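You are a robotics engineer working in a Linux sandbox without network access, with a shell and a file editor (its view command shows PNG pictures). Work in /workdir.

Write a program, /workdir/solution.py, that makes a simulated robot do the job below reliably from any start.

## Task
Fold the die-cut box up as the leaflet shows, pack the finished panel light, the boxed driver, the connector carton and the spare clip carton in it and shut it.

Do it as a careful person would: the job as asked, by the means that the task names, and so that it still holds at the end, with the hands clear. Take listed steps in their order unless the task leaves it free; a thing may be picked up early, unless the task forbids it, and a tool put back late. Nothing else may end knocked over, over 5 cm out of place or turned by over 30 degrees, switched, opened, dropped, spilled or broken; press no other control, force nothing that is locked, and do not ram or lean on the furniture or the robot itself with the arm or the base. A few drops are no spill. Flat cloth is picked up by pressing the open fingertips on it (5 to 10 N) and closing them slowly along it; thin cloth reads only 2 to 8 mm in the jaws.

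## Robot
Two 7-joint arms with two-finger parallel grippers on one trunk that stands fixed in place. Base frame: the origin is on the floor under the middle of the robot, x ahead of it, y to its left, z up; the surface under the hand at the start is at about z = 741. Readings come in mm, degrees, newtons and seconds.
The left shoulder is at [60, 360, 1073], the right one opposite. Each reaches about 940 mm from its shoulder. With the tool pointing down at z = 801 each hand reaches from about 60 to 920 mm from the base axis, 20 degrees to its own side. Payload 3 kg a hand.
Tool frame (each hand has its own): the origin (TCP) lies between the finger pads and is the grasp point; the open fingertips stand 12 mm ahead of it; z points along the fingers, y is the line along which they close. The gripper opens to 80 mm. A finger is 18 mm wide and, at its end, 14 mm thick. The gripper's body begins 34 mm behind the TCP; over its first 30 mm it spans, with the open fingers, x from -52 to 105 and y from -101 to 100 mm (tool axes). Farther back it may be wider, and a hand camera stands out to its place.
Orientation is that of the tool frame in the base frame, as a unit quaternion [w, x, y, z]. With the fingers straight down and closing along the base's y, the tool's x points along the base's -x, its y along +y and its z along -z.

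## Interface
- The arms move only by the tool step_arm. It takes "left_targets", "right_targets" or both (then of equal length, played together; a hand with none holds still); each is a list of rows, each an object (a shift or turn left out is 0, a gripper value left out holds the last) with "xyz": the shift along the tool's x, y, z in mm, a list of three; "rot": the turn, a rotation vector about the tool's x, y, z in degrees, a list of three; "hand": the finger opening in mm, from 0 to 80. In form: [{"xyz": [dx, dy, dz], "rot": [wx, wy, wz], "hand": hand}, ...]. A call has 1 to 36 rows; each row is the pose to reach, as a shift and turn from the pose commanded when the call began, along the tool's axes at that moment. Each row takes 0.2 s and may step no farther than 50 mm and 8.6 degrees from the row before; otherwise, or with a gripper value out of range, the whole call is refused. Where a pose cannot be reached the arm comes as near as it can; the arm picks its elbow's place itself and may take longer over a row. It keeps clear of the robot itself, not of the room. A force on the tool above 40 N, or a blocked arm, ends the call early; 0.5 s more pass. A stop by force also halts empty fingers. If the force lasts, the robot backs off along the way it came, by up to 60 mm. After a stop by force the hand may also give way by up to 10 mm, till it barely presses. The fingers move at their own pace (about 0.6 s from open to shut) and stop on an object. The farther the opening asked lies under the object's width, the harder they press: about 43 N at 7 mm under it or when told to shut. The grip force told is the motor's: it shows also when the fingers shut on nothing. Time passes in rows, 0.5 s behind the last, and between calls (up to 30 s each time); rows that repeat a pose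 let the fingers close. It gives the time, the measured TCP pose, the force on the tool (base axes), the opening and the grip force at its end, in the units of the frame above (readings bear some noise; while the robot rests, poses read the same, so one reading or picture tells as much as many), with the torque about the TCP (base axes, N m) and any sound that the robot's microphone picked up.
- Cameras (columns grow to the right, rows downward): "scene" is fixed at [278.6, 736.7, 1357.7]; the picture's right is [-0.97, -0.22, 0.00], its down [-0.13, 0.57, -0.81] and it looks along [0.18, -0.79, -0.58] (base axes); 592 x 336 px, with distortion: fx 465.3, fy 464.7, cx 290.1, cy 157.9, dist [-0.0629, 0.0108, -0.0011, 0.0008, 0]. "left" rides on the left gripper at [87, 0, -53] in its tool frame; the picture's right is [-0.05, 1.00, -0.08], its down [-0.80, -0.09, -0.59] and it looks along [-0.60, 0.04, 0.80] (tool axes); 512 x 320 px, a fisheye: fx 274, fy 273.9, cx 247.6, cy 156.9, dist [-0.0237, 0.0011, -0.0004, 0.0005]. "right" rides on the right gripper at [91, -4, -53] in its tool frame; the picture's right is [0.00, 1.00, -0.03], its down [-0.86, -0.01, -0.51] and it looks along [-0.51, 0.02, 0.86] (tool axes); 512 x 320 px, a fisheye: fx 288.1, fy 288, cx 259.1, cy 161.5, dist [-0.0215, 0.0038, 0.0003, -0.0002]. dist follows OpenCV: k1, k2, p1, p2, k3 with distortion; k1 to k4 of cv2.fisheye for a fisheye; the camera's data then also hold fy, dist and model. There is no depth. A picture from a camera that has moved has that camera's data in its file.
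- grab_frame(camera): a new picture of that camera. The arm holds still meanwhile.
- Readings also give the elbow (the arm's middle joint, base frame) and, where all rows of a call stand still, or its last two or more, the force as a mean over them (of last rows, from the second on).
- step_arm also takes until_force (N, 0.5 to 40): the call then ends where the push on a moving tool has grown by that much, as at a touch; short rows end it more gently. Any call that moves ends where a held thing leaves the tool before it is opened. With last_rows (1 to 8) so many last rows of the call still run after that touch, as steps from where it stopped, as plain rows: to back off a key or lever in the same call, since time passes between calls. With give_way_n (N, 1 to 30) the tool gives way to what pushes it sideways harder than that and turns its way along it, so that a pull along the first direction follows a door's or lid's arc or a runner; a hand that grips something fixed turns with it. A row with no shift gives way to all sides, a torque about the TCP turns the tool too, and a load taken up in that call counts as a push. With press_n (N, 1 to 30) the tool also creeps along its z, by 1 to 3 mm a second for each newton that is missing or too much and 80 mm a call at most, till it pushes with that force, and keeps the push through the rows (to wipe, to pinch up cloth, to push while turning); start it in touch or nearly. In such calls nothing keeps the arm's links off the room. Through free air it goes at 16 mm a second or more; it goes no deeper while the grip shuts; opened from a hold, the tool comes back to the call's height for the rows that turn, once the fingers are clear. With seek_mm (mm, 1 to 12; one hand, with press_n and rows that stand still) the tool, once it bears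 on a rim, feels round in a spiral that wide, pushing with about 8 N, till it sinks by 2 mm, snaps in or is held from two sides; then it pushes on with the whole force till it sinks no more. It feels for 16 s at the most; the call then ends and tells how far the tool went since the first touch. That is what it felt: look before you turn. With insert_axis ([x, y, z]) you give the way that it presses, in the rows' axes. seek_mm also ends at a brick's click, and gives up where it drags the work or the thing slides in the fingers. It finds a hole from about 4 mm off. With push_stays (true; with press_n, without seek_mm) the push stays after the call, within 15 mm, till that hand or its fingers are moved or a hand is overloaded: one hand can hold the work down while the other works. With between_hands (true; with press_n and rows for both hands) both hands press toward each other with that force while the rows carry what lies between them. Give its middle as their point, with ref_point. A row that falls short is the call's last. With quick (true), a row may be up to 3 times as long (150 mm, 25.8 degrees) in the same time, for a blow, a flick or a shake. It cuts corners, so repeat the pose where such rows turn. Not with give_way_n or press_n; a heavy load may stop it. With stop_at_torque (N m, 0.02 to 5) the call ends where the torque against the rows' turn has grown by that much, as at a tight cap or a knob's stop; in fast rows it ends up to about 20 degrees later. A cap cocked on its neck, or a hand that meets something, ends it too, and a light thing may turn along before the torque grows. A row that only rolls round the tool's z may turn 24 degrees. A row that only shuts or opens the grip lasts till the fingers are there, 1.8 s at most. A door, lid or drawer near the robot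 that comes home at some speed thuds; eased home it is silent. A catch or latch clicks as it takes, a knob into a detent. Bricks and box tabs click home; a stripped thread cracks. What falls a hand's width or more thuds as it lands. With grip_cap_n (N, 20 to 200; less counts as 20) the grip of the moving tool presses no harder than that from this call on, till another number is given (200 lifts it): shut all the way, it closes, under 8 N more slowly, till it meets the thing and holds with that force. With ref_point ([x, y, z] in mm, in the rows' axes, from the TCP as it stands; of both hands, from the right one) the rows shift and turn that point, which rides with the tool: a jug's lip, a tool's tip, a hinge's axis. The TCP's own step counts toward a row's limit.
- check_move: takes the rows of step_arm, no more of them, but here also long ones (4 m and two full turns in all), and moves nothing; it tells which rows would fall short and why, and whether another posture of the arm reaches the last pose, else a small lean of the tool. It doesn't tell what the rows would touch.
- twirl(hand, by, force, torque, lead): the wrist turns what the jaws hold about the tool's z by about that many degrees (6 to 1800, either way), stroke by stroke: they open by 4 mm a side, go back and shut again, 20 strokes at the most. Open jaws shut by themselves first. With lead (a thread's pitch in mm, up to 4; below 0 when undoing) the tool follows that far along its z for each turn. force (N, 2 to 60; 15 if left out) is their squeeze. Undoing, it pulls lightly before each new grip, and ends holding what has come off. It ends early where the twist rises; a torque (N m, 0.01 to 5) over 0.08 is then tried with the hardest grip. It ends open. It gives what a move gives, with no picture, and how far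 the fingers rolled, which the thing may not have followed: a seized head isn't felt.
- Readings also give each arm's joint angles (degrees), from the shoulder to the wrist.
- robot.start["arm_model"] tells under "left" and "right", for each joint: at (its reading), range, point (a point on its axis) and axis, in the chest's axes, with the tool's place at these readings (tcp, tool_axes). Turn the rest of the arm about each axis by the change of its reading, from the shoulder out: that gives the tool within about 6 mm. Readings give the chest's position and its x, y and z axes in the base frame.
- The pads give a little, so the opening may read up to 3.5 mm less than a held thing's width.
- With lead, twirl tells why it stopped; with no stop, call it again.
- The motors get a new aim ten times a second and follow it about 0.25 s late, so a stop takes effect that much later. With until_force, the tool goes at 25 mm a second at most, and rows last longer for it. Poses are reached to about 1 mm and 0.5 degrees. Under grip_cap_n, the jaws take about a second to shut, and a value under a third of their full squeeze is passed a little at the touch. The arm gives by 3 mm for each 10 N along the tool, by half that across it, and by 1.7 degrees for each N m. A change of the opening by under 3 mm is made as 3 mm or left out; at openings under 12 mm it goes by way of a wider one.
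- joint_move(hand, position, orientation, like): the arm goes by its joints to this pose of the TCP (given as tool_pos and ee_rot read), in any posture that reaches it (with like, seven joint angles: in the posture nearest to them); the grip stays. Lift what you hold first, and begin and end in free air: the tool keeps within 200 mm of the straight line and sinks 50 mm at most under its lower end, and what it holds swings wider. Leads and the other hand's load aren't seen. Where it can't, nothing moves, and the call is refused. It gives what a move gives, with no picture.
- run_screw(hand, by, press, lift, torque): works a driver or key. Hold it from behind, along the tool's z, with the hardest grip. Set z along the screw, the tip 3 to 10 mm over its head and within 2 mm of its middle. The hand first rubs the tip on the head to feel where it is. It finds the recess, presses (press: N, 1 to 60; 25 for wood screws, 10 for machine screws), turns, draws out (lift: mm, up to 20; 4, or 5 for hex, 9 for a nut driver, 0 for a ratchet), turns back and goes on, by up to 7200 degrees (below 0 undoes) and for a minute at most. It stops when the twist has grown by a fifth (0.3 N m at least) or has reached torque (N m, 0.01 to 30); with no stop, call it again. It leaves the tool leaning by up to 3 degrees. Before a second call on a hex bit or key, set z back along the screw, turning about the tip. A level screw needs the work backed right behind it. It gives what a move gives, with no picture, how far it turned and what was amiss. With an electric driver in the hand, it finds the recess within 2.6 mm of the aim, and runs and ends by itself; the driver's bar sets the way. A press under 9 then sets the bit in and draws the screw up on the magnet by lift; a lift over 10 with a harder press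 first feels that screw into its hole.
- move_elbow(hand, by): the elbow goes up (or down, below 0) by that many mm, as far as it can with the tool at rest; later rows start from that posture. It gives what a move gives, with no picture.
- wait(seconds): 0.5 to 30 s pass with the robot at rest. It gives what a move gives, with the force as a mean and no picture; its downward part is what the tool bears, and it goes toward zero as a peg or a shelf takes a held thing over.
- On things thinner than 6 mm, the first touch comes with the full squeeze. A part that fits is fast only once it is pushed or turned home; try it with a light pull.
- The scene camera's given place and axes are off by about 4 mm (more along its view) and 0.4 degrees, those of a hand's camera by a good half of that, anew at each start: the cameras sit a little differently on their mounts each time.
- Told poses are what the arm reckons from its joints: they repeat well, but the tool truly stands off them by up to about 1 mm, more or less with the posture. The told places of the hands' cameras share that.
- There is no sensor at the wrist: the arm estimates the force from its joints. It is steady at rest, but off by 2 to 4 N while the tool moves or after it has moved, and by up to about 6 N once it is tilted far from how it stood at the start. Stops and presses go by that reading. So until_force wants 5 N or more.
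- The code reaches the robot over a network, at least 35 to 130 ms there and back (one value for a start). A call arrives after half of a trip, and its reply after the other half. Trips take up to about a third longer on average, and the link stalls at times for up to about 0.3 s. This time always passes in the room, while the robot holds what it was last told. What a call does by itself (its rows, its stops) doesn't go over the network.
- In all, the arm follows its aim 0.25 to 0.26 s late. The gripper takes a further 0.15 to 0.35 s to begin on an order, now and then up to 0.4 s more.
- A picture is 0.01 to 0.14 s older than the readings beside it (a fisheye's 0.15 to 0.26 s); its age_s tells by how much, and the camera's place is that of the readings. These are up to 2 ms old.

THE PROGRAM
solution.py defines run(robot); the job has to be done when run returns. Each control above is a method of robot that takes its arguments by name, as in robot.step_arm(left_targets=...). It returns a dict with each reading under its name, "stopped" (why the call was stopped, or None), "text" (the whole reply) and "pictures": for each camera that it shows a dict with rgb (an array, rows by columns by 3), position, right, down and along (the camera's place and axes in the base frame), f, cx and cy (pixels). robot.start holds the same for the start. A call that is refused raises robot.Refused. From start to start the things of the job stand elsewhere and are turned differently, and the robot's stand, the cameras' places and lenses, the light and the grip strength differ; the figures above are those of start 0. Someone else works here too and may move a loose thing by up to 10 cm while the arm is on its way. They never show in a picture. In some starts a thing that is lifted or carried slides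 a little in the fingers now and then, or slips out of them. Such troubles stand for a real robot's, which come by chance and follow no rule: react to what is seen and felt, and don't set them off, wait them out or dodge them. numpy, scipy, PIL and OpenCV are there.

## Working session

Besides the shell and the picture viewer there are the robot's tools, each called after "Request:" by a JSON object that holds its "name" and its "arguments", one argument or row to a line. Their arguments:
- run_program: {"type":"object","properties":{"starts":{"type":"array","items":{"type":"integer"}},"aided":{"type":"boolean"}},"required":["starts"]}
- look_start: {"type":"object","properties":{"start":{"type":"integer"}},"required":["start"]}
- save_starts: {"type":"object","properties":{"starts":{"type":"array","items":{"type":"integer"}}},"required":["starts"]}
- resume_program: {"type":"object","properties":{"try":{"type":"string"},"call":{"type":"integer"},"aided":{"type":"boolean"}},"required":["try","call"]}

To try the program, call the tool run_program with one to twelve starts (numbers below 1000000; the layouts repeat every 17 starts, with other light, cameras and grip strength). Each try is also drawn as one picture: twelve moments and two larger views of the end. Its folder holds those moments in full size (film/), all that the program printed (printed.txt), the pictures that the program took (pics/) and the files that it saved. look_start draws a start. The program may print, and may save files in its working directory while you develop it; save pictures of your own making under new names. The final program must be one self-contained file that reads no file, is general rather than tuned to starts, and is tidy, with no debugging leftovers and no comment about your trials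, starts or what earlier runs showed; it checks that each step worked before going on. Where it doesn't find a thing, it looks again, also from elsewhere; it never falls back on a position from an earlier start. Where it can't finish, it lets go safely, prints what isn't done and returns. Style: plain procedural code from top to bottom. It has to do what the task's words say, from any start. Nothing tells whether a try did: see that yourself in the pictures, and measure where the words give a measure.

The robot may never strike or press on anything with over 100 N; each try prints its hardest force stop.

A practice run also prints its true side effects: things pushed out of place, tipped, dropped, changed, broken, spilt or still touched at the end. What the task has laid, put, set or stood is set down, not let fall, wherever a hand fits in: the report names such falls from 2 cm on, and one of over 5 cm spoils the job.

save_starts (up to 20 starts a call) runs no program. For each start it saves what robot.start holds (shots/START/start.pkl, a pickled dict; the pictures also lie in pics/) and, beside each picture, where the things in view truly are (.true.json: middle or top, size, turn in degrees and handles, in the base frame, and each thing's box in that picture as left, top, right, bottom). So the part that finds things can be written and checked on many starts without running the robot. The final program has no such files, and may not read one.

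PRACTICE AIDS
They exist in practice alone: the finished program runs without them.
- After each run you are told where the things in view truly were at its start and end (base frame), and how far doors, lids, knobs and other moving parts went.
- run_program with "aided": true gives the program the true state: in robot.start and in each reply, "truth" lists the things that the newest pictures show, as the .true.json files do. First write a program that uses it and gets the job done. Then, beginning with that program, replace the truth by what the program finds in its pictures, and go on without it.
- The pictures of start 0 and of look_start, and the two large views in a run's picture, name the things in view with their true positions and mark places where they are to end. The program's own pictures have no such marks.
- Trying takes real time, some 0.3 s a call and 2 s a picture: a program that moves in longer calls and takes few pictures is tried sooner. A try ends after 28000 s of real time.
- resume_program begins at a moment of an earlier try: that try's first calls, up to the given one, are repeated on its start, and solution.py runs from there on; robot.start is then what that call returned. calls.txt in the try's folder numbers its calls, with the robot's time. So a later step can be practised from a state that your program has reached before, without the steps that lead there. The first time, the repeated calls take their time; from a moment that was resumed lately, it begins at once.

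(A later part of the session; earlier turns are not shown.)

Request:
{"name": "run_program", "arguments": {
  "starts": [104,106,114,115,116,117,118,119,120,121,122,123]
}}

```text
start 104: the program ran to its end; ended at 1323 s after 664 calls; force stops 0; side effects: none; picture: runs/101_start104/film.png
truly, at the start (base frame, mm): die-cut box middle [450.0, 150.0, 748.0], turned -177.0 degrees; finished panel light middle [509.0, 491.0, 835.0], turned -4.0 degrees; die-cut box inside top [450.0, 148.0, 749.0], turned -177.0 degrees; boxed driver middle [590.0, -259.0, 757.0], turned 52.0 degrees; connector carton middle [410.0, -312.0, 756.0], turned -133.0 degrees; spare clip carton middle [742.0, -240.0, 756.0], turned 125.0 degrees; die-cut box lid flap middle [467.0, -208.0, 748.0], turned to 0.0 degrees (shut 90.0, open 0.0); die-cut box left lid wing middle [598.0, -90.0, 748.0], turned to 0.0 degrees (shut 90.0, open 0.0); die-cut box left front ear middle [590.0, 280.0, 748.0], turned to 0.0 degrees (shut 90.0, open 0.0); spring clip middle [581.0, 481.0, 834.0], turned to -0.0 degrees (shut 0.0, open 140.0); die-cut box lid middle [462.0, -93.0, 748.0], turned to 0.0 degrees (shut 90.0, open 0.0); die-cut box left side middle [596.0, 157.0, 748.0], turned to 0.0 degrees (shut 90.0, open 0.0); die-cut box front wall middle [444.0, 274.0, 748.0], turned to -0.0 degrees (shut 90.0, open 0.0); die-cut box wall top middle [443.0, 304.0, 748.0], turned to -0.0 degrees (shut 90.0, open 0.0); die-cut box inner wall middle [442.0, 333.0, 748.0], turned to -0.0 degrees (shut 90.0, open 0.0); spring clip middle [437.0, 490.0, 834.0], turned to -0.0 degrees (shut 0.0, open 140.0)
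truly, at the end (base frame, mm): die-cut box wall top middle [459.0, 115.0, 801.0], turned to 89.3 degrees (shut 90.0, open 0.0); die-cut box front wall middle [459.0, 118.0, 774.0], turned to 89.5 degrees (shut 90.0, open 0.0); die-cut box back wall middle [464.0, -78.0, 774.0], turned to 87.6 degrees (shut 90.0, open 0.0); die-cut box inner wall middle [459.0, 111.0, 775.0], turned to 89.9 degrees (shut 90.0, open 0.0); die-cut box lid flap middle [460.0, 107.0, 777.0], turned to 87.0 degrees (shut 90.0, open 0.0); die-cut box lid middle [462.0, 13.0, 800.0], turned to 92.8 degrees (shut 90.0, open 0.0); die-cut box left side middle [581.0, 23.0, 774.0], turned to 89.3 degrees (shut 90.0, open 0.0); die-cut box right lid wing middle [346.0, 14.0, 779.0], turned to 88.0 degrees (shut 90.0, open 0.0); die-cut box right side middle [342.0, 18.0, 774.0], turned to 89.7 degrees (shut 90.0, open 0.0); box leaflet middle [832.0, 107.0, 879.0], turned -99.0 degrees
truly, parts that move: die-cut box lid flap turns from 90 (shut) to 0 (open) degrees: 0 at the start, -1.1 to 103.5 on the way, 87 at the end; die-cut box left lid wing turns from 90 (shut) to 0 (open) degrees: 0 at the start, 0 to 166.1 on the way, 88.4 at the end; die-cut box left front ear turns from 90 (shut) to 0 (open) degrees: 0 at the start, -26.6 to 170.5 on the way, 89.6 at the end; spring clip turns from 0 (shut) to 140 (open) degrees: -0 at the start, -0 to -0 on the way, -0 at the end; die-cut box lid turns from 90 (shut) to 0 (open) degrees: 0 at the start, -1.6 to 92.8 on the way, 92.8 at the end; die-cut box left side turns from 90 (shut) to 0 (open) degrees: 0 at the start, 0 to 146.5 on the way, 89.3 at the end; die-cut box front wall turns from 90 (shut) to 0 (open) degrees: -0 at the start, -0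 to 91 on the way, 89.5 at the end; die-cut box wall top turns from 90 (shut) to 0 (open) degrees: -0 at the start, -0 to 98 on the way, 89.3 at the end
The box is folded, packed and shut.

start 106: the program ran to its end; ended at 1434 s after 721 calls; force stops 1, the hardest at 40 N; side effects: none; picture: runs/101_start106/film.png
truly, at the start (base frame, mm): die-cut box middle [590.0, -99.0, 735.0], turned 151.0 degrees; finished panel light middle [666.0, 219.0, 822.0], turned -6.0 degrees; die-cut box inside top [590.0, -101.0, 737.0], turned 151.0 degrees; boxed driver middle [640.0, -439.0, 745.0], turned -131.0 degrees; connector carton middle [473.0, -512.0, 744.0], turned -135.0 degrees; spare clip carton middle [716.0, -553.0, 744.0], turned 139.0 degrees; spring clip middle [737.0, 206.0, 822.0], turned to -0.0 degrees (shut 0.0, open 140.0); spring clip middle [593.0, 221.0, 822.0], turned to -0.0 degrees (shut 0.0, open 140.0); die-cut box wall top middle [666.0, 35.0, 735.0], turned to -0.0 degrees (shut 90.0, open 0.0); die-cut box inner wall middle [680.0, 61.0, 735.0], turned to -0.0 degrees (shut 90.0, open 0.0); die-cut box front wall middle [651.0, 9.0, 735.0], turned to -0.0 degrees (shut 90.0, open 0.0); die-cut box lid flap middle [416.0, -412.0, 735.0], turned to 0.0 degrees (shut 90.0, open 0.0); die-cut box left front ear middle [778.0, -63.0, 735.0], turned to -0.0 degrees (shut 90.0, open 0.0); die-cut box right front ear middle [523.0, 80.0, 735.0], turned to 0.0 degrees (shut 90.0, open 0.0); die-cut box left lid wing middle [589.0, -381.0, 735.0], turned to 0.0 degrees (shut 90.0, open 0.0); die-cut box lid middle [472.0, -312.0, 735.0], turned to 0.0 degrees (shut 90.0, open 0.0)
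truly, at the end (base frame, mm): die-cut box wall top middle [562.0, 21.0, 788.0], turned to 89.2 degrees (shut 90.0, open 0.0); die-cut box back wall middle [569.0, -172.0, 762.0], turned to 87.6 degrees (shut 90.0, open 0.0); die-cut box front wall middle [562.0, 24.0, 762.0], turned to 89.5 degrees (shut 90.0, open 0.0); die-cut box inner wall middle [562.0, 17.0, 762.0], turned to 90.0 degrees (shut 90.0, open 0.0); die-cut box lid flap middle [562.0, 12.0, 764.0], turned to 86.8 degrees (shut 90.0, open 0.0); die-cut box lid middle [566.0, -81.0, 787.0], turned to 93.0 degrees (shut 90.0, open 0.0); die-cut box left side middle [685.0, -69.0, 762.0], turned to 89.4 degrees (shut 90.0, open 0.0); die-cut box right lid wing middle [450.0, -82.0, 766.0], turned to 88.6 degrees (shut 90.0, open 0.0); die-cut box right side middle [446.0, -78.0, 762.0], turned to 89.7 degrees (shut 90.0, open 0.0); box leaflet middle [950.0, -113.0, 867.0], turned -90.0 degrees
truly, parts that move: spring clip turns from 0 (shut) to 140 (open) degrees: -0 at the start, -0 to -0 on the way, -0 at the end; spring clip turns from 0 (shut) to 140 (open) degrees: -0 at the start, -0 to -0 on the way, -0 at the end; die-cut box wall top turns from 90 (shut) to 0 (open) degrees: -0 at the start, -0 to 97.1 on the way, 89.2 at the end; die-cut box inner wall turns from 90 (shut) to 0 (open) degrees: -0 at the start, -8.6 to 111.6 on the way, 90 at the end; die-cut box front wall turns from 90 (shut) to 0 (open) degrees: -0 at the start, -0 to 90.8 on the way, 89.5 at the end; die-cut box lid flap turns from 90 (shut) to 0 (open) degrees: 0 at the start, -1.3 to 101.2 on the way, 86.8 at the end; die-cut box left front ear turns from 90 (shut) to 0 (open) degrees: -0 at the start, -24.7 to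 169.1 on the way, 89.6 at the end; die-cut box right front ear turns from 90 (shut) to 0 (open) degrees: 0 at the start, -20.5 to 170.3 on the way, 89.6 at the end
The box is folded, packed and shut.

start 114: the program ran to its end; ended at 1428 s after 716 calls; force stops 1, the hardest at 40 N; side effects: none; picture: runs/101_start114/film.png
truly, at the start (base frame, mm): die-cut box middle [546.0, 13.0, 744.0], turned 170.0 degrees; finished panel light middle [522.0, 382.0, 831.0], turned 4.0 degrees; die-cut box inside top [545.0, 11.0, 745.0], turned 170.0 degrees; boxed driver middle [453.0, -428.0, 753.0], turned -17.0 degrees; connector carton middle [631.0, -510.0, 752.0], turned -179.0 degrees; spare clip carton middle [709.0, -329.0, 752.0], turned -95.0 degrees; spring clip middle [594.0, 381.0, 831.0], turned to -0.0 degrees (shut 0.0, open 140.0); die-cut box lid flap middle [486.0, -340.0, 744.0], turned to 0.0 degrees (shut 90.0, open 0.0); die-cut box inner wall middle [577.0, 194.0, 744.0], turned to -0.0 degrees (shut 90.0, open 0.0); die-cut box wall top middle [572.0, 165.0, 744.0], turned to -0.0 degrees (shut 90.0, open 0.0); die-cut box left front ear middle [710.0, 110.0, 744.0], turned to -0.0 degrees (shut 90.0, open 0.0); die-cut box front wall middle [567.0, 135.0, 744.0], turned to -0.0 degrees (shut 90.0, open 0.0); die-cut box right lid wing middle [370.0, -208.0, 744.0], turned to 0.0 degrees (shut 90.0, open 0.0); die-cut box lid middle [505.0, -227.0, 744.0], turned to 0.0 degrees (shut 90.0, open 0.0); die-cut box left side middle [690.0, -12.0, 744.0], turned to 0.0 degrees (shut 90.0, open 0.0); spring clip middle [450.0, 371.0, 831.0], turned to -0.0 degrees (shut 0.0, open 140.0)
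truly, at the end (base frame, mm): die-cut box wall top middle [504.0, 104.0, 797.0], turned to 89.2 degrees (shut 90.0, open 0.0); die-cut box front wall middle [504.0, 107.0, 771.0], turned to 89.5 degrees (shut 90.0, open 0.0); die-cut box back wall middle [506.0, -90.0, 771.0], turned to 87.6 degrees (shut 90.0, open 0.0); die-cut box lid flap middle [504.0, 95.0, 775.0], turned to 87.4 degrees (shut 90.0, open 0.0); die-cut box inner wall middle [504.0, 100.0, 771.0], turned to 90.0 degrees (shut 90.0, open 0.0); die-cut box lid middle [505.0, 2.0, 797.0], turned to 92.3 degrees (shut 90.0, open 0.0); die-cut box left side middle [625.0, 10.0, 771.0], turned to 89.3 degrees (shut 90.0, open 0.0); die-cut box right side middle [386.0, 8.0, 771.0], turned to 89.8 degrees (shut 90.0, open 0.0); box leaflet middle [891.0, -66.0, 875.0], turned -84.0 degrees
truly, parts that move: spring clip turns from 0 (shut) to 140 (open) degrees: -0 at the start, -0 to -0 on the way, -0 at the end; die-cut box lid flap turns from 90 (shut) to 0 (open) degrees: 0 at the start, -1.4 to 102.5 on the way, 87.4 at the end; die-cut box inner wall turns from 90 (shut) to 0 (open) degrees: -0 at the start, -8.6 to 110 on the way, 90 at the end; die-cut box wall top turns from 90 (shut) to 0 (open) degrees: -0 at the start, -0 to 97.3 on the way, 89.2 at the end; die-cut box left front ear turns from 90 (shut) to 0 (open) degrees: -0 at the start, -22.8 to 167.2 on the way, 89.6 at the end; die-cut box front wall turns from 90 (shut) to 0 (open) degrees: -0 at the start, -0 to 90.7 on the way, 89.5 at the end; die-cut box right lid wing turns from 90 (shut) to 0 (open) degrees: 0 at the start, 0 to 166.8 on the way, 89.5 at the end; die-cut box lid turns from 90 (shut) to 0 (open) degrees: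 0 at the start, -1.7 to 92.3 on the way, 92.3 at the end
The box is folded, packed and shut.

start 115: the program ran to its end; ended at 1316 s after 659 calls; force stops 1, the hardest at 40 N; side effects: none; picture: runs/101_start115/film.png
truly, at the start (base frame, mm): die-cut box middle [561.0, 4.0, 748.0], turned -178.0 degrees; finished panel light middle [555.0, 278.0, 835.0], turned 2.0 degrees; die-cut box inside top [561.0, 2.0, 750.0], turned -178.0 degrees; boxed driver middle [723.0, -574.0, 758.0], turned -124.0 degrees; connector carton middle [515.0, -452.0, 757.0], turned -122.0 degrees; spare clip carton middle [748.0, -425.0, 757.0], turned -171.0 degrees; spring clip middle [628.0, 275.0, 835.0], turned to -0.0 degrees (shut 0.0, open 140.0); die-cut box lid flap middle [572.0, -354.0, 748.0], turned to 0.0 degrees (shut 90.0, open 0.0); die-cut box left front ear middle [703.0, 132.0, 748.0], turned to -0.0 degrees (shut 90.0, open 0.0); die-cut box lid middle [569.0, -239.0, 748.0], turned to 0.0 degrees (shut 90.0, open 0.0); spring clip middle [483.0, 270.0, 835.0], turned to -0.0 degrees (shut 0.0, open 140.0); die-cut box right lid wing middle [433.0, -247.0, 748.0], turned to 0.0 degrees (shut 90.0, open 0.0); die-cut box wall top middle [556.0, 158.0, 748.0], turned to -0.0 degrees (shut 90.0, open 0.0); die-cut box front wall middle [557.0, 128.0, 748.0], turned to -0.0 degrees (shut 90.0, open 0.0); die-cut box inner wall middle [556.0, 187.0, 748.0], turned to -0.0 degrees (shut 90.0, open 0.0); die-cut box left side middle [707.0, 8.0, 748.0], turned to 0.0 degrees (shut 90.0, open 0.0)
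truly, at the end (base frame, mm): die-cut box wall top middle [506.0, 87.0, 801.0], turned to 89.0 degrees (shut 90.0, open 0.0); die-cut box front wall middle [506.0, 90.0, 775.0], turned to 89.5 degrees (shut 90.0, open 0.0); die-cut box back wall middle [508.0, -107.0, 775.0], turned to 87.7 degrees (shut 90.0, open 0.0); die-cut box inner wall middle [506.0, 83.0, 776.0], turned to 90.3 degrees (shut 90.0, open 0.0); die-cut box lid flap middle [506.0, 78.0, 777.0], turned to 86.7 degrees (shut 90.0, open 0.0); die-cut box lid middle [507.0, -15.0, 800.0], turned to 93.1 degrees (shut 90.0, open 0.0); die-cut box left side middle [627.0, -7.0, 775.0], turned to 89.4 degrees (shut 90.0, open 0.0); die-cut box right lid wing middle [391.0, -13.0, 779.0], turned to 88.2 degrees (shut 90.0, open 0.0); die-cut box right side middle [387.0, -9.0, 775.0], turned to 90.0 degrees (shut 90.0, open 0.0); box leaflet middle [872.0, -170.0, 880.0], turned -92.0 degrees
truly, parts that move: spring clip turns from 0 (shut) to 140 (open) degrees: -0 at the start, -0 to -0 on the way, -0 at the end; die-cut box lid flap turns from 90 (shut) to 0 (open) degrees: 0 at the start, -1.1 to 102.9 on the way, 86.7 at the end; die-cut box left front ear turns from 90 (shut) to 0 (open) degrees: -0 at the start, -23 to 168.4 on the way, 89.6 at the end; die-cut box lid turns from 90 (shut) to 0 (open) degrees: 0 at the start, -1.7 to 93.1 on the way, 93.1 at the end; spring clip turns from 0 (shut) to 140 (open) degrees: -0 at the start, -0 to -0 on the way, -0 at the end; die-cut box right lid wing turns from 90 (shut) to 0 (open) degrees: 0 at the start, -1.2 to 165.3 on the way, 88.2 at the end; die-cut box wall top turns from 90 (shut) to 0 (open) degrees: -0 at the start, -0 to 97.6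 on the way, 89 at the end; die-cut box front wall turns from 90 (shut) to 0 (open) degrees: -0 at the start, -0 to 91.2 on the way, 89.5 at the end
The box is folded, packed and shut.

start 116: the program ran to its end; ended at 1412 s after 684 calls; force stops 0; side effects: none; picture: runs/101_start116/film.png
truly, at the start (base frame, mm): die-cut box middle [679.0, -60.0, 736.0], turned 178.0 degrees; finished panel light middle [672.0, 352.0, 823.0], turned 1.0 degrees; die-cut box inside top [679.0, -62.0, 737.0], turned 178.0 degrees; boxed driver middle [908.0, -394.0, 745.0], turned -175.0 degrees; connector carton middle [882.0, -334.0, 744.0], turned 29.0 degrees; spare clip carton middle [660.0, -492.0, 744.0], turned 32.0 degrees; spring clip middle [599.0, 345.0, 822.0], turned to -0.0 degrees (shut 0.0, open 140.0); die-cut box inner wall middle [686.0, 123.0, 736.0], turned to -0.0 degrees (shut 90.0, open 0.0); die-cut box wall top middle [685.0, 94.0, 736.0], turned to -0.0 degrees (shut 90.0, open 0.0); die-cut box right front ear middle [538.0, 68.0, 736.0], turned to -0.0 degrees (shut 90.0, open 0.0); die-cut box front wall middle [683.0, 64.0, 736.0], turned to -0.0 degrees (shut 90.0, open 0.0); spring clip middle [744.0, 347.0, 822.0], turned to -0.0 degrees (shut 0.0, open 140.0); die-cut box right lid wing middle [535.0, -302.0, 736.0], turned to 0.0 degrees (shut 90.0, open 0.0); die-cut box right back ear middle [529.0, -179.0, 736.0], turned to 0.0 degrees (shut 90.0, open 0.0); die-cut box lid middle [671.0, -303.0, 736.0], turned to 0.0 degrees (shut 90.0, open 0.0); die-cut box right side middle [533.0, -55.0, 736.0], turned to 0.0 degrees (shut 90.0, open 0.0)
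truly, at the end (base frame, mm): die-cut box wall top middle [612.0, 110.0, 789.0], turned to 87.4 degrees (shut 90.0, open 0.0); die-cut box front wall middle [612.0, 113.0, 762.0], turned to 89.5 degrees (shut 90.0, open 0.0); die-cut box back wall middle [615.0, -83.0, 762.0], turned to 87.6 degrees (shut 90.0, open 0.0); die-cut box lid flap middle [612.0, 102.0, 766.0], turned to 87.3 degrees (shut 90.0, open 0.0); die-cut box inner wall middle [612.0, 106.0, 763.0], turned to 91.8 degrees (shut 90.0, open 0.0); die-cut box lid middle [613.0, 9.0, 789.0], turned to 92.4 degrees (shut 90.0, open 0.0); die-cut box left side middle [733.0, 18.0, 762.0], turned to 89.3 degrees (shut 90.0, open 0.0); die-cut box right lid wing middle [498.0, 10.0, 768.0], turned to 89.6 degrees (shut 90.0, open 0.0); die-cut box right side middle [494.0, 13.0, 762.0], turned to 90.0 degrees (shut 90.0, open 0.0); box leaflet middle [993.0, 4.0, 867.0], turned -86.0 degrees
truly, parts that move: spring clip turns from 0 (shut) to 140 (open) degrees: -0 at the start, -0 to -0 on the way, -0 at the end; die-cut box inner wall turns from 90 (shut) to 0 (open) degrees: -0 at the start, -8.4 to 110 on the way, 91.8 at the end; die-cut box wall top turns from 90 (shut) to 0 (open) degrees: -0 at the start, -0 to 97.7 on the way, 87.4 at the end; die-cut box right front ear turns from 90 (shut) to 0 (open) degrees: -0 at the start, -24 to 168.9 on the way, 89.6 at the end; die-cut box front wall turns from 90 (shut) to 0 (open) degrees: -0 at the start, -0 to 91 on the way, 89.5 at the end; spring clip turns from 0 (shut) to 140 (open) degrees: -0 at the start, -0 to -0 on the way, -0 at the end; die-cut box right lid wing turns from 90 (shut) to 0 (open) degrees: 0 at the start, -1.1 to 168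 on the way, 89.6 at the end; die-cut box right back ear turns from 90 (shut) to 0 (open) degrees: 0 at the start, -24 to 168 on the way, 89.5 at the end
The box is folded, packed and shut.

start 117: the program ran to its end; ended at 1343 s after 666 calls; force stops 1, the hardest at 40 N; side effects: none; picture: runs/101_start117/film.png
truly, at the start (base frame, mm): die-cut box middle [572.0, -99.0, 733.0], turned -179.0 degrees; finished panel light middle [630.0, 195.0, 820.0], turned -3.0 degrees; die-cut box inside top [572.0, -101.0, 735.0], turned -179.0 degrees; boxed driver middle [501.0, -583.0, 743.0], turned -101.0 degrees; connector carton middle [890.0, -531.0, 742.0], turned -8.0 degrees; spare clip carton middle [730.0, -548.0, 742.0], turned 178.0 degrees; die-cut box right lid wing middle [440.0, -349.0, 733.0], turned to 0.0 degrees (shut 90.0, open 0.0); die-cut box right back ear middle [428.0, -225.0, 733.0], turned to 0.0 degrees (shut 90.0, open 0.0); die-cut box lid middle [576.0, -343.0, 733.0], turned to 0.0 degrees (shut 90.0, open 0.0); die-cut box lid flap middle [578.0, -457.0, 733.0], turned to 0.0 degrees (shut 90.0, open 0.0); spring clip middle [557.0, 193.0, 820.0], turned to -0.0 degrees (shut 0.0, open 140.0); die-cut box back wall middle [574.0, -224.0, 733.0], turned to -0.0 degrees (shut 90.0, open 0.0); die-cut box right front ear middle [423.0, 22.0, 733.0], turned to 0.0 degrees (shut 90.0, open 0.0); die-cut box front wall middle [569.0, 25.0, 733.0], turned to -0.0 degrees (shut 90.0, open 0.0); die-cut box wall top middle [569.0, 55.0, 733.0], turned to -0.0 degrees (shut 90.0, open 0.0); die-cut box right side middle [426.0, -102.0, 733.0], turned to 0.0 degrees (shut 90.0, open 0.0)
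truly, at the end (base frame, mm): die-cut box wall top middle [556.0, 6.0, 786.0], turned to 88.5 degrees (shut 90.0, open 0.0); die-cut box front wall middle [556.0, 9.0, 760.0], turned to 89.5 degrees (shut 90.0, open 0.0); die-cut box back wall middle [557.0, -187.0, 760.0], turned to 87.6 degrees (shut 90.0, open 0.0); die-cut box lid flap middle [556.0, -2.0, 764.0], turned to 87.3 degrees (shut 90.0, open 0.0); die-cut box inner wall middle [556.0, 2.0, 760.0], turned to 90.7 degrees (shut 90.0, open 0.0); die-cut box lid middle [556.0, -96.0, 786.0], turned to 92.4 degrees (shut 90.0, open 0.0); die-cut box left side middle [676.0, -88.0, 760.0], turned to 89.3 degrees (shut 90.0, open 0.0); die-cut box right lid wing middle [441.0, -93.0, 765.0], turned to 89.0 degrees (shut 90.0, open 0.0); die-cut box right side middle [437.0, -89.0, 760.0], turned to 90.1 degrees (shut 90.0, open 0.0); box leaflet middle [964.0, -143.0, 864.0], turned -87.0 degrees
truly, parts that move: die-cut box right lid wing turns from 90 (shut) to 0 (open) degrees: 0 at the start, -1 to 166.4 on the way, 89 at the end; die-cut box right back ear turns from 90 (shut) to 0 (open) degrees: 0 at the start, -20.2 to 168.8 on the way, 89.5 at the end; die-cut box lid turns from 90 (shut) to 0 (open) degrees: 0 at the start, -1.7 to 92.4 on the way, 92.4 at the end; die-cut box lid flap turns from 90 (shut) to 0 (open) degrees: 0 at the start, -1.3 to 103.1 on the way, 87.3 at the end; spring clip turns from 0 (shut) to 140 (open) degrees: -0 at the start, -0 to -0 on the way, -0 at the end; die-cut box back wall turns from 90 (shut) to 0 (open) degrees: -0 at the start, -0.1 to 90.5 on the way, 87.6 at the end; die-cut box right front ear turns from 90 (shut) to 0 (open) degrees: 0 at the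 start, -20.2 to 169.9 on the way, 89.6 at the end; die-cut box front wall turns from 90 (shut) to 0 (open) degrees: -0 at the start, -0 to 91.1 on the way, 89.5 at the end
The box is folded, packed and shut.

start 118: the program ran to its end; ended at 1281 s after 651 calls; force stops 0; side effects: none; picture: runs/101_start118/film.png
truly, at the start (base frame, mm): die-cut box middle [643.0, -86.0, 739.0], turned 162.0 degrees; finished panel light middle [682.0, 248.0, 826.0], turned -5.0 degrees; die-cut box inside top [643.0, -87.0, 741.0], turned 162.0 degrees; boxed driver middle [741.0, -622.0, 749.0], turned 58.0 degrees; connector carton middle [748.0, -483.0, 748.0], turned 112.0 degrees; spare clip carton middle [567.0, -576.0, 748.0], turned 108.0 degrees; die-cut box right front ear middle [543.0, 77.0, 739.0], turned to 0.0 degrees (shut 90.0, open 0.0); spring clip middle [610.0, 249.0, 826.0], turned to -0.0 degrees (shut 0.0, open 140.0); die-cut box lid flap middle [532.0, -426.0, 739.0], turned to 0.0 degrees (shut 90.0, open 0.0); die-cut box front wall middle [682.0, 33.0, 739.0], turned to -0.0 degrees (shut 90.0, open 0.0); die-cut box wall top middle [691.0, 61.0, 739.0], turned to -0.0 degrees (shut 90.0, open 0.0); die-cut box right side middle [505.0, -40.0, 739.0], turned to 0.0 degrees (shut 90.0, open 0.0); die-cut box inner wall middle [700.0, 89.0, 739.0], turned to -0.0 degrees (shut 90.0, open 0.0); spring clip middle [754.0, 235.0, 826.0], turned to -0.0 degrees (shut 0.0, open 140.0); die-cut box lid middle [568.0, -317.0, 739.0], turned to 0.0 degrees (shut 90.0, open 0.0); die-cut box right lid wing middle [438.0, -278.0, 739.0], turned to 0.0 degrees (shut 90.0, open 0.0)
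truly, at the end (base frame, mm): die-cut box wall top middle [588.0, 52.0, 792.0], turned to 89.1 degrees (shut 90.0, open 0.0); die-cut box front wall middle [588.0, 55.0, 766.0], turned to 89.5 degrees (shut 90.0, open 0.0); die-cut box back wall middle [589.0, -142.0, 766.0], turned to 87.6 degrees (shut 90.0, open 0.0); die-cut box lid flap middle [588.0, 43.0, 770.0], turned to 87.4 degrees (shut 90.0, open 0.0); die-cut box inner wall middle [588.0, 48.0, 766.0], turned to 90.1 degrees (shut 90.0, open 0.0); die-cut box lid middle [588.0, -50.0, 792.0], turned to 92.4 degrees (shut 90.0, open 0.0); die-cut box left side middle [708.0, -42.0, 766.0], turned to 89.3 degrees (shut 90.0, open 0.0); die-cut box right lid wing middle [473.0, -47.0, 771.0], turned to 89.2 degrees (shut 90.0, open 0.0); die-cut box right side middle [469.0, -44.0, 766.0], turned to 90.0 degrees (shut 90.0, open 0.0); box leaflet middle [998.0, -121.0, 870.0], turned -97.0 degrees
truly, parts that move: die-cut box right front ear turns from 90 (shut) to 0 (open) degrees: 0 at the start, -23 to 167.3 on the way, 89.6 at the end; spring clip turns from 0 (shut) to 140 (open) degrees: -0 at the start, -0 to -0 on the way, -0 at the end; die-cut box lid flap turns from 90 (shut) to 0 (open) degrees: 0 at the start, -1.3 to 102.4 on the way, 87.4 at the end; die-cut box front wall turns from 90 (shut) to 0 (open) degrees: -0 at the start, -0 to 90.5 on the way, 89.5 at the end; die-cut box wall top turns from 90 (shut) to 0 (open) degrees: -0 at the start, -0 to 97.5 on the way, 89.1 at the end; die-cut box right side turns from 90 (shut) to 0 (open) degrees: 0 at the start, -0.1 to 145.3 on the way, 90 at the end; die-cut box inner wall turns from 90 (shut) to 0 (open) degrees: -0 at the start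, -8 to 109.5 on the way, 90.1 at the end; spring clip turns from 0 (shut) to 140 (open) degrees: -0 at the start, -0 to -0 on the way, -0 at the end
The box is folded, packed and shut.

start 119: the program ran to its end; ended at 1369 s after 683 calls; force stops 0; side effects: none; picture: runs/101_start119/film.png
truly, at the start (base frame, mm): die-cut box middle [552.0, 45.0, 741.0], turned 166.0 degrees; finished panel light middle [522.0, 340.0, 828.0], turned -4.0 degrees; die-cut box inside top [551.0, 43.0, 743.0], turned 166.0 degrees; boxed driver middle [542.0, -375.0, 751.0], turned 158.0 degrees; connector carton middle [326.0, -329.0, 750.0], turned 51.0 degrees; spare clip carton middle [408.0, -363.0, 750.0], turned -94.0 degrees; die-cut box lid flap middle [468.0, -303.0, 741.0], turned to 0.0 degrees (shut 90.0, open 0.0); die-cut box lid middle [495.0, -192.0, 741.0], turned to 0.0 degrees (shut 90.0, open 0.0); die-cut box front wall middle [581.0, 166.0, 741.0], turned to -0.0 degrees (shut 90.0, open 0.0); spring clip middle [594.0, 330.0, 828.0], turned to -0.0 degrees (shut 0.0, open 140.0); spring clip middle [449.0, 339.0, 828.0], turned to -0.0 degrees (shut 0.0, open 140.0); die-cut box wall top middle [588.0, 195.0, 741.0], turned to -0.0 degrees (shut 90.0, open 0.0); die-cut box right front ear middle [439.0, 199.0, 741.0], turned to 0.0 degrees (shut 90.0, open 0.0); die-cut box right side middle [410.0, 79.0, 741.0], turned to 0.0 degrees (shut 90.0, open 0.0); die-cut box inner wall middle [595.0, 223.0, 741.0], turned to -0.0 degrees (shut 90.0, open 0.0); die-cut box right lid wing middle [362.0, -163.0, 741.0], turned to 0.0 degrees (shut 90.0, open 0.0)
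truly, at the end (base frame, mm): die-cut box wall top middle [481.0, 112.0, 795.0], turned to 88.3 degrees (shut 90.0, open 0.0); die-cut box front wall middle [480.0, 115.0, 768.0], turned to 89.5 degrees (shut 90.0, open 0.0); die-cut box back wall middle [483.0, -82.0, 768.0], turned to 87.6 degrees (shut 90.0, open 0.0); die-cut box inner wall middle [481.0, 108.0, 769.0], turned to 91.0 degrees (shut 90.0, open 0.0); die-cut box lid flap middle [481.0, 103.0, 771.0], turned to 87.1 degrees (shut 90.0, open 0.0); die-cut box lid middle [482.0, 10.0, 794.0], turned to 92.6 degrees (shut 90.0, open 0.0); die-cut box left side middle [602.0, 19.0, 768.0], turned to 89.3 degrees (shut 90.0, open 0.0); die-cut box right lid wing middle [367.0, 12.0, 773.0], turned to 89.3 degrees (shut 90.0, open 0.0); die-cut box right side middle [362.0, 15.0, 768.0], turned to 90.1 degrees (shut 90.0, open 0.0); box leaflet middle [813.0, -107.0, 873.0], turned -98.0 degrees
truly, parts that move: die-cut box lid flap turns from 90 (shut) to 0 (open) degrees: 0 at the start, -1.7 to 101.8 on the way, 87.1 at the end; die-cut box lid turns from 90 (shut) to 0 (open) degrees: 0 at the start, -1.6 to 92.6 on the way, 92.6 at the end; die-cut box front wall turns from 90 (shut) to 0 (open) degrees: -0 at the start, -0 to 90.6 on the way, 89.5 at the end; spring clip turns from 0 (shut) to 140 (open) degrees: -0 at the start, -0 to -0 on the way, -0 at the end; spring clip turns from 0 (shut) to 140 (open) degrees: -0 at the start, -0 to -0 on the way, -0 at the end; die-cut box wall top turns from 90 (shut) to 0 (open) degrees: -0 at the start, -0 to 97.4 on the way, 88.3 at the end; die-cut box right front ear turns from 90 (shut) to 0 (open) degrees: 0 at the start, -18.1 to 169.8 on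 the way, 89.6 at the end; die-cut box right side turns from 90 (shut) to 0 (open) degrees: 0 at the start, 0 to 143.4 on the way, 90.1 at the end
The box is folded, packed and shut.

start 120: the program ran to its end; ended at 1323 s after 665 calls; force stops 0; side effects: none; picture: runs/101_start120/film.png
truly, at the start (base frame, mm): die-cut box middle [594.0, -30.0, 748.0], turned 175.0 degrees; finished panel light middle [540.0, 247.0, 835.0], turned -3.0 degrees; die-cut box inside top [593.0, -32.0, 749.0], turned 175.0 degrees; boxed driver middle [390.0, -475.0, 757.0], turned -179.0 degrees; connector carton middle [488.0, -505.0, 756.0], turned 40.0 degrees; spare clip carton middle [769.0, -539.0, 756.0], turned 174.0 degrees; die-cut box lid flap middle [561.0, -387.0, 748.0], turned to 0.0 degrees (shut 90.0, open 0.0); die-cut box right lid wing middle [436.0, -264.0, 748.0], turned to 0.0 degrees (shut 90.0, open 0.0); die-cut box lid middle [571.0, -273.0, 748.0], turned to 0.0 degrees (shut 90.0, open 0.0); spring clip middle [612.0, 238.0, 834.0], turned to -0.0 degrees (shut 0.0, open 140.0); die-cut box front wall middle [605.0, 93.0, 748.0], turned to -0.0 degrees (shut 90.0, open 0.0); die-cut box wall top middle [608.0, 123.0, 748.0], turned to -0.0 degrees (shut 90.0, open 0.0); die-cut box back wall middle [582.0, -154.0, 748.0], turned to -0.0 degrees (shut 90.0, open 0.0); die-cut box left lid wing middle [706.0, -289.0, 748.0], turned to 0.0 degrees (shut 90.0, open 0.0); die-cut box right back ear middle [437.0, -140.0, 748.0], turned to 0.0 degrees (shut 90.0, open 0.0); spring clip middle [467.0, 245.0, 834.0], turned to -0.0 degrees (shut 0.0, open 140.0)
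truly, at the end (base frame, mm): die-cut box wall top middle [500.0, 56.0, 801.0], turned to 88.7 degrees (shut 90.0, open 0.0); die-cut box front wall middle [500.0, 60.0, 774.0], turned to 89.5 degrees (shut 90.0, open 0.0); die-cut box back wall middle [506.0, -137.0, 774.0], turned to 87.6 degrees (shut 90.0, open 0.0); die-cut box lid flap middle [500.0, 48.0, 779.0], turned to 87.5 degrees (shut 90.0, open 0.0); die-cut box inner wall middle [500.0, 53.0, 775.0], turned to 90.5 degrees (shut 90.0, open 0.0); die-cut box lid middle [503.0, -45.0, 801.0], turned to 92.2 degrees (shut 90.0, open 0.0); die-cut box left side middle [623.0, -34.0, 774.0], turned to 89.3 degrees (shut 90.0, open 0.0); die-cut box right lid wing middle [388.0, -46.0, 780.0], turned to 88.5 degrees (shut 90.0, open 0.0); die-cut box right side middle [384.0, -42.0, 774.0], turned to 90.0 degrees (shut 90.0, open 0.0); box leaflet middle [897.0, -160.0, 879.0], turned -93.0 degrees
truly, parts that move: die-cut box lid flap turns from 90 (shut) to 0 (open) degrees: 0 at the start, -1.1 to 104.3 on the way, 87.5 at the end; die-cut box right lid wing turns from 90 (shut) to 0 (open) degrees: 0 at the start, -0.7 to 166.3 on the way, 88.5 at the end; die-cut box lid turns from 90 (shut) to 0 (open) degrees: 0 at the start, -1.6 to 92.2 on the way, 92.2 at the end; spring clip turns from 0 (shut) to 140 (open) degrees: -0 at the start, -0 to -0 on the way, -0 at the end; die-cut box front wall turns from 90 (shut) to 0 (open) degrees: -0 at the start, -0 to 91 on the way, 89.5 at the end; die-cut box wall top turns from 90 (shut) to 0 (open) degrees: -0 at the start, -0 to 98.3 on the way, 88.7 at the end; die-cut box back wall turns from 90 (shut) to 0 (open) degrees: -0 at the start, -0.3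 to 90.5 on the way, 87.6 at the end; die-cut box left lid wing turns from 90 (shut) to 0 (open) degrees: 0 at the start, 0 to 163.7 on the way, 88 at the end
The box is folded, packed and shut.

start 121: the program ran to its end; ended at 1379 s after 676 calls; force stops 1, the hardest at 54 N; side effects: none; picture: runs/101_start121/film.png
truly, at the start (base frame, mm): die-cut box middle [450.0, 150.0, 747.0], turned -177.0 degrees; finished panel light middle [509.0, 491.0, 834.0], turned -4.0 degrees; die-cut box inside top [450.0, 148.0, 749.0], turned -177.0 degrees; boxed driver middle [590.0, -259.0, 757.0], turned 52.0 degrees; connector carton middle [410.0, -312.0, 756.0], turned -133.0 degrees; spare clip carton middle [742.0, -240.0, 756.0], turned 125.0 degrees; spring clip middle [581.0, 481.0, 834.0], turned to -0.0 degrees (shut 0.0, open 140.0); die-cut box left front ear middle [590.0, 280.0, 747.0], turned to 0.0 degrees (shut 90.0, open 0.0); die-cut box lid flap middle [467.0, -208.0, 747.0], turned to 0.0 degrees (shut 90.0, open 0.0); spring clip middle [437.0, 490.0, 834.0], turned to -0.0 degrees (shut 0.0, open 140.0); die-cut box lid middle [462.0, -93.0, 747.0], turned to 0.0 degrees (shut 90.0, open 0.0); die-cut box inner wall middle [442.0, 333.0, 747.0], turned to -0.0 degrees (shut 90.0, open 0.0); die-cut box left lid wing middle [598.0, -90.0, 747.0], turned to 0.0 degrees (shut 90.0, open 0.0); die-cut box wall top middle [443.0, 304.0, 747.0], turned to -0.0 degrees (shut 90.0, open 0.0); die-cut box front wall middle [444.0, 274.0, 747.0], turned to -0.0 degrees (shut 90.0, open 0.0); die-cut box left side middle [596.0, 157.0, 747.0], turned to 0.0 degrees (shut 90.0, open 0.0)
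truly, at the end (base frame, mm): die-cut box wall top middle [463.0, 109.0, 801.0], turned to 88.5 degrees (shut 90.0, open 0.0); die-cut box front wall middle [463.0, 112.0, 774.0], turned to 89.5 degrees (shut 90.0, open 0.0); die-cut box back wall middle [467.0, -85.0, 774.0], turned to 87.7 degrees (shut 90.0, open 0.0); die-cut box inner wall middle [463.0, 105.0, 775.0], turned to 90.7 degrees (shut 90.0, open 0.0); die-cut box lid flap middle [463.0, 100.0, 776.0], turned to 86.7 degrees (shut 90.0, open 0.0); die-cut box lid middle [465.0, 7.0, 799.0], turned to 93.0 degrees (shut 90.0, open 0.0); die-cut box left side middle [584.0, 16.0, 774.0], turned to 89.4 degrees (shut 90.0, open 0.0); die-cut box right lid wing middle [350.0, 8.0, 778.0], turned to 89.6 degrees (shut 90.0, open 0.0); die-cut box right side middle [345.0, 12.0, 774.0], turned to 90.1 degrees (shut 90.0, open 0.0); box leaflet middle [832.0, 107.0, 879.0], turned -99.0 degrees
truly, parts that move: spring clip turns from 0 (shut) to 140 (open) degrees: -0 at the start, -0 to -0 on the way, -0 at the end; die-cut box left front ear turns from 90 (shut) to 0 (open) degrees: 0 at the start, -22.5 to 169.2 on the way, 89.6 at the end; die-cut box lid flap turns from 90 (shut) to 0 (open) degrees: 0 at the start, -1.2 to 103.5 on the way, 86.7 at the end; spring clip turns from 0 (shut) to 140 (open) degrees: -0 at the start, -0 to -0 on the way, -0 at the end; die-cut box lid turns from 90 (shut) to 0 (open) degrees: 0 at the start, -1.8 to 93 on the way, 93 at the end; die-cut box inner wall turns from 90 (shut) to 0 (open) degrees: -0 at the start, -8.9 to 111.6 on the way, 90.7 at the end; die-cut box left lid wing turns from 90 (shut) to 0 (open) degrees: 0 at the start, 0 to 164.3 on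 the way, 88 at the end; die-cut box wall top turns from 90 (shut) to 0 (open) degrees: -0 at the start, -0 to 98.1 on the way, 88.5 at the end
The box is folded, packed and shut.

start 122: the program ran to its end; ended at 1414 s after 687 calls; force stops 1, the hardest at 40 N; side effects: none; picture: runs/101_start122/film.png
truly, at the start (base frame, mm): die-cut box middle [662.0, 85.0, 737.0], turned 171.0 degrees; finished panel light middle [669.0, 366.0, 824.0], turned 3.0 degrees; die-cut box inside top [661.0, 83.0, 738.0], turned 171.0 degrees; boxed driver middle [934.0, -260.0, 746.0], turned 78.0 degrees; connector carton middle [757.0, -503.0, 745.0], turned -8.0 degrees; spare clip carton middle [749.0, -401.0, 745.0], turned 81.0 degrees; spring clip middle [596.0, 357.0, 823.0], turned to -0.0 degrees (shut 0.0, open 140.0); die-cut box front wall middle [681.0, 208.0, 737.0], turned to -0.0 degrees (shut 90.0, open 0.0); die-cut box wall top middle [685.0, 237.0, 737.0], turned to -0.0 degrees (shut 90.0, open 0.0); die-cut box right front ear middle [536.0, 229.0, 737.0], turned to 0.0 degrees (shut 90.0, open 0.0); spring clip middle [741.0, 364.0, 823.0], turned to -0.0 degrees (shut 0.0, open 140.0); die-cut box inner wall middle [690.0, 266.0, 737.0], turned to -0.0 degrees (shut 90.0, open 0.0); die-cut box right side middle [517.0, 107.0, 737.0], turned to 0.0 degrees (shut 90.0, open 0.0); die-cut box left front ear middle [825.0, 185.0, 737.0], turned to 0.0 degrees (shut 90.0, open 0.0); die-cut box left side middle [806.0, 63.0, 737.0], turned to 0.0 degrees (shut 90.0, open 0.0); die-cut box back wall middle [643.0, -38.0, 737.0], turned to -0.0 degrees (shut 90.0, open 0.0)
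truly, at the end (base frame, mm): die-cut box wall top middle [615.0, 104.0, 790.0], turned to 88.8 degrees (shut 90.0, open 0.0); die-cut box front wall middle [615.0, 107.0, 763.0], turned to 89.5 degrees (shut 90.0, open 0.0); die-cut box back wall middle [619.0, -89.0, 763.0], turned to 87.6 degrees (shut 90.0, open 0.0); die-cut box inner wall middle [615.0, 100.0, 764.0], turned to 90.4 degrees (shut 90.0, open 0.0); die-cut box lid flap middle [615.0, 96.0, 766.0], turned to 87.1 degrees (shut 90.0, open 0.0); die-cut box lid middle [617.0, 2.0, 789.0], turned to 92.7 degrees (shut 90.0, open 0.0); die-cut box left side middle [737.0, 12.0, 763.0], turned to 89.3 degrees (shut 90.0, open 0.0); die-cut box right lid wing middle [501.0, 4.0, 768.0], turned to 88.9 degrees (shut 90.0, open 0.0); die-cut box right side middle [497.0, 7.0, 763.0], turned to 89.8 degrees (shut 90.0, open 0.0); box leaflet middle [1020.0, 95.0, 868.0], turned -99.0 degrees
truly, parts that move: spring clip turns from 0 (shut) to 140 (open) degrees: -0 at the start, -0 to -0 on the way, -0 at the end; die-cut box front wall turns from 90 (shut) to 0 (open) degrees: -0 at the start, -0 to 91 on the way, 89.5 at the end; die-cut box wall top turns from 90 (shut) to 0 (open) degrees: -0 at the start, -0 to 96.6 on the way, 88.8 at the end; die-cut box right front ear turns from 90 (shut) to 0 (open) degrees: 0 at the start, -22.9 to 170.9 on the way, 89.6 at the end; spring clip turns from 0 (shut) to 140 (open) degrees: -0 at the start, -0 to -0 on the way, -0 at the end; die-cut box inner wall turns from 90 (shut) to 0 (open) degrees: -0 at the start, -8.5 to 110.3 on the way, 90.4 at the end; die-cut box right side turns from 90 (shut) to 0 (open) degrees: 0 at the start, 0 to 145 on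 the way, 89.8 at the end; die-cut box left front ear turns from 90 (shut) to 0 (open) degrees: 0 at the start, -21 to 168.7 on the way, 89.6 at the end
The box is folded, packed and shut.

start 123: the program ran to its end; ended at 1442 s after 717 calls; force stops 2, the hardest at 40 N; side effects: none; picture: runs/101_start123/film.png
truly, at the start (base frame, mm): die-cut box middle [590.0, -99.0, 733.0], turned 151.0 degrees; finished panel light middle [666.0, 219.0, 820.0], turned -6.0 degrees; die-cut box inside top [590.0, -101.0, 735.0], turned 151.0 degrees; boxed driver middle [640.0, -439.0, 743.0], turned -131.0 degrees; connector carton middle [473.0, -512.0, 742.0], turned -135.0 degrees; spare clip carton middle [716.0, -553.0, 742.0], turned 139.0 degrees; die-cut box lid flap middle [416.0, -412.0, 733.0], turned to 0.0 degrees (shut 90.0, open 0.0); die-cut box left lid wing middle [589.0, -381.0, 733.0], turned to 0.0 degrees (shut 90.0, open 0.0); die-cut box right side middle [463.0, -28.0, 733.0], turned to 0.0 degrees (shut 90.0, open 0.0); die-cut box lid middle [472.0, -312.0, 733.0], turned to 0.0 degrees (shut 90.0, open 0.0); die-cut box right front ear middle [523.0, 80.0, 733.0], turned to 0.0 degrees (shut 90.0, open 0.0); spring clip middle [593.0, 221.0, 820.0], turned to -0.0 degrees (shut 0.0, open 140.0); die-cut box front wall middle [651.0, 9.0, 733.0], turned to -0.0 degrees (shut 90.0, open 0.0); die-cut box wall top middle [666.0, 35.0, 733.0], turned to -0.0 degrees (shut 90.0, open 0.0); die-cut box right back ear middle [403.0, -136.0, 733.0], turned to 0.0 degrees (shut 90.0, open 0.0); die-cut box inner wall middle [680.0, 61.0, 733.0], turned to -0.0 degrees (shut 90.0, open 0.0)
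truly, at the end (base frame, mm): die-cut box wall top middle [568.0, 19.0, 787.0], turned to 89.5 degrees (shut 90.0, open 0.0); die-cut box front wall middle [568.0, 22.0, 760.0], turned to 89.5 degrees (shut 90.0, open 0.0); die-cut box back wall middle [572.0, -174.0, 760.0], turned to 87.7 degrees (shut 90.0, open 0.0); die-cut box lid flap middle [569.0, 11.0, 764.0], turned to 87.4 degrees (shut 90.0, open 0.0); die-cut box inner wall middle [568.0, 15.0, 761.0], turned to 89.7 degrees (shut 90.0, open 0.0); die-cut box lid middle [570.0, -83.0, 787.0], turned to 92.3 degrees (shut 90.0, open 0.0); die-cut box left side middle [690.0, -74.0, 760.0], turned to 89.3 degrees (shut 90.0, open 0.0); die-cut box right lid wing middle [455.0, -81.0, 766.0], turned to 89.1 degrees (shut 90.0, open 0.0); die-cut box right side middle [450.0, -78.0, 760.0], turned to 89.5 degrees (shut 90.0, open 0.0); box leaflet middle [950.0, -113.0, 865.0], turned -90.0 degrees
truly, parts that move: die-cut box lid flap turns from 90 (shut) to 0 (open) degrees: 0 at the start, -0.8 to 101 on the way, 87.4 at the end; die-cut box left lid wing turns from 90 (shut) to 0 (open) degrees: 0 at the start, 0 to 162.4 on the way, 87.9 at the end; die-cut box right side turns from 90 (shut) to 0 (open) degrees: 0 at the start, -0.1 to 144.9 on the way, 89.5 at the end; die-cut box lid turns from 90 (shut) to 0 (open) degrees: 0 at the start, -1.7 to 92.3 on the way, 92.3 at the end; die-cut box right front ear turns from 90 (shut) to 0 (open) degrees: 0 at the start, -22 to 167.7 on the way, 89.6 at the end; spring clip turns from 0 (shut) to 140 (open) degrees: -0 at the start, -0 to -0 on the way, -0 at the end; die-cut box front wall turns from 90 (shut) to 0 (open) degrees: -0 at the start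, -0 to 91 on the way, 89.5 at the end; die-cut box wall top turns from 90 (shut) to 0 (open) degrees: -0 at the start, -0.3 to 97.4 on the way, 89.5 at the end
The box is folded, packed and shut.
```

```bash
cd /workdir && cmp solution.py final_v2.py && echo same && wc -l solution.py && ls runs | tail -15 && for d in runs/101_*; do echo "== $d"; cat $d/printed.txt | tail -5; wc -l < $d/calls.txt; ls $d/pics | grep -c png; done
```

```text
same
1693 solution.py
098_start71
099_start71
100_start71
101_start104
101_start106
101_start114
101_start115
101_start116
101_start117
101_start118
101_start119
101_start120
101_start121
101_start122
101_start123
== runs/101_start104
The box is folded, packed and shut.
663
79
== runs/101_start106
The box is folded, packed and shut.
721
88
== runs/101_start114
The box is folded, packed and shut.
716
84
== runs/101_start115
The box is folded, packed and shut.
659
79
== runs/101_start116
The box is folded, packed and shut.
684
82
== runs/101_start117
The box is folded, packed and shut.
666
81
== runs/101_start118
The box is folded, packed and shut.
651
79
== runs/101_start119
The box is folded, packed and shut.
683
81
== runs/101_start120
The box is folded, packed and shut.
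665
80
== runs/101_start121
The box is folded, packed and shut.
676
80
== runs/101_start122
The box is folded, packed and shut.
687
82
== runs/101_start123
The box is folded, packed and shut.
717
84
```

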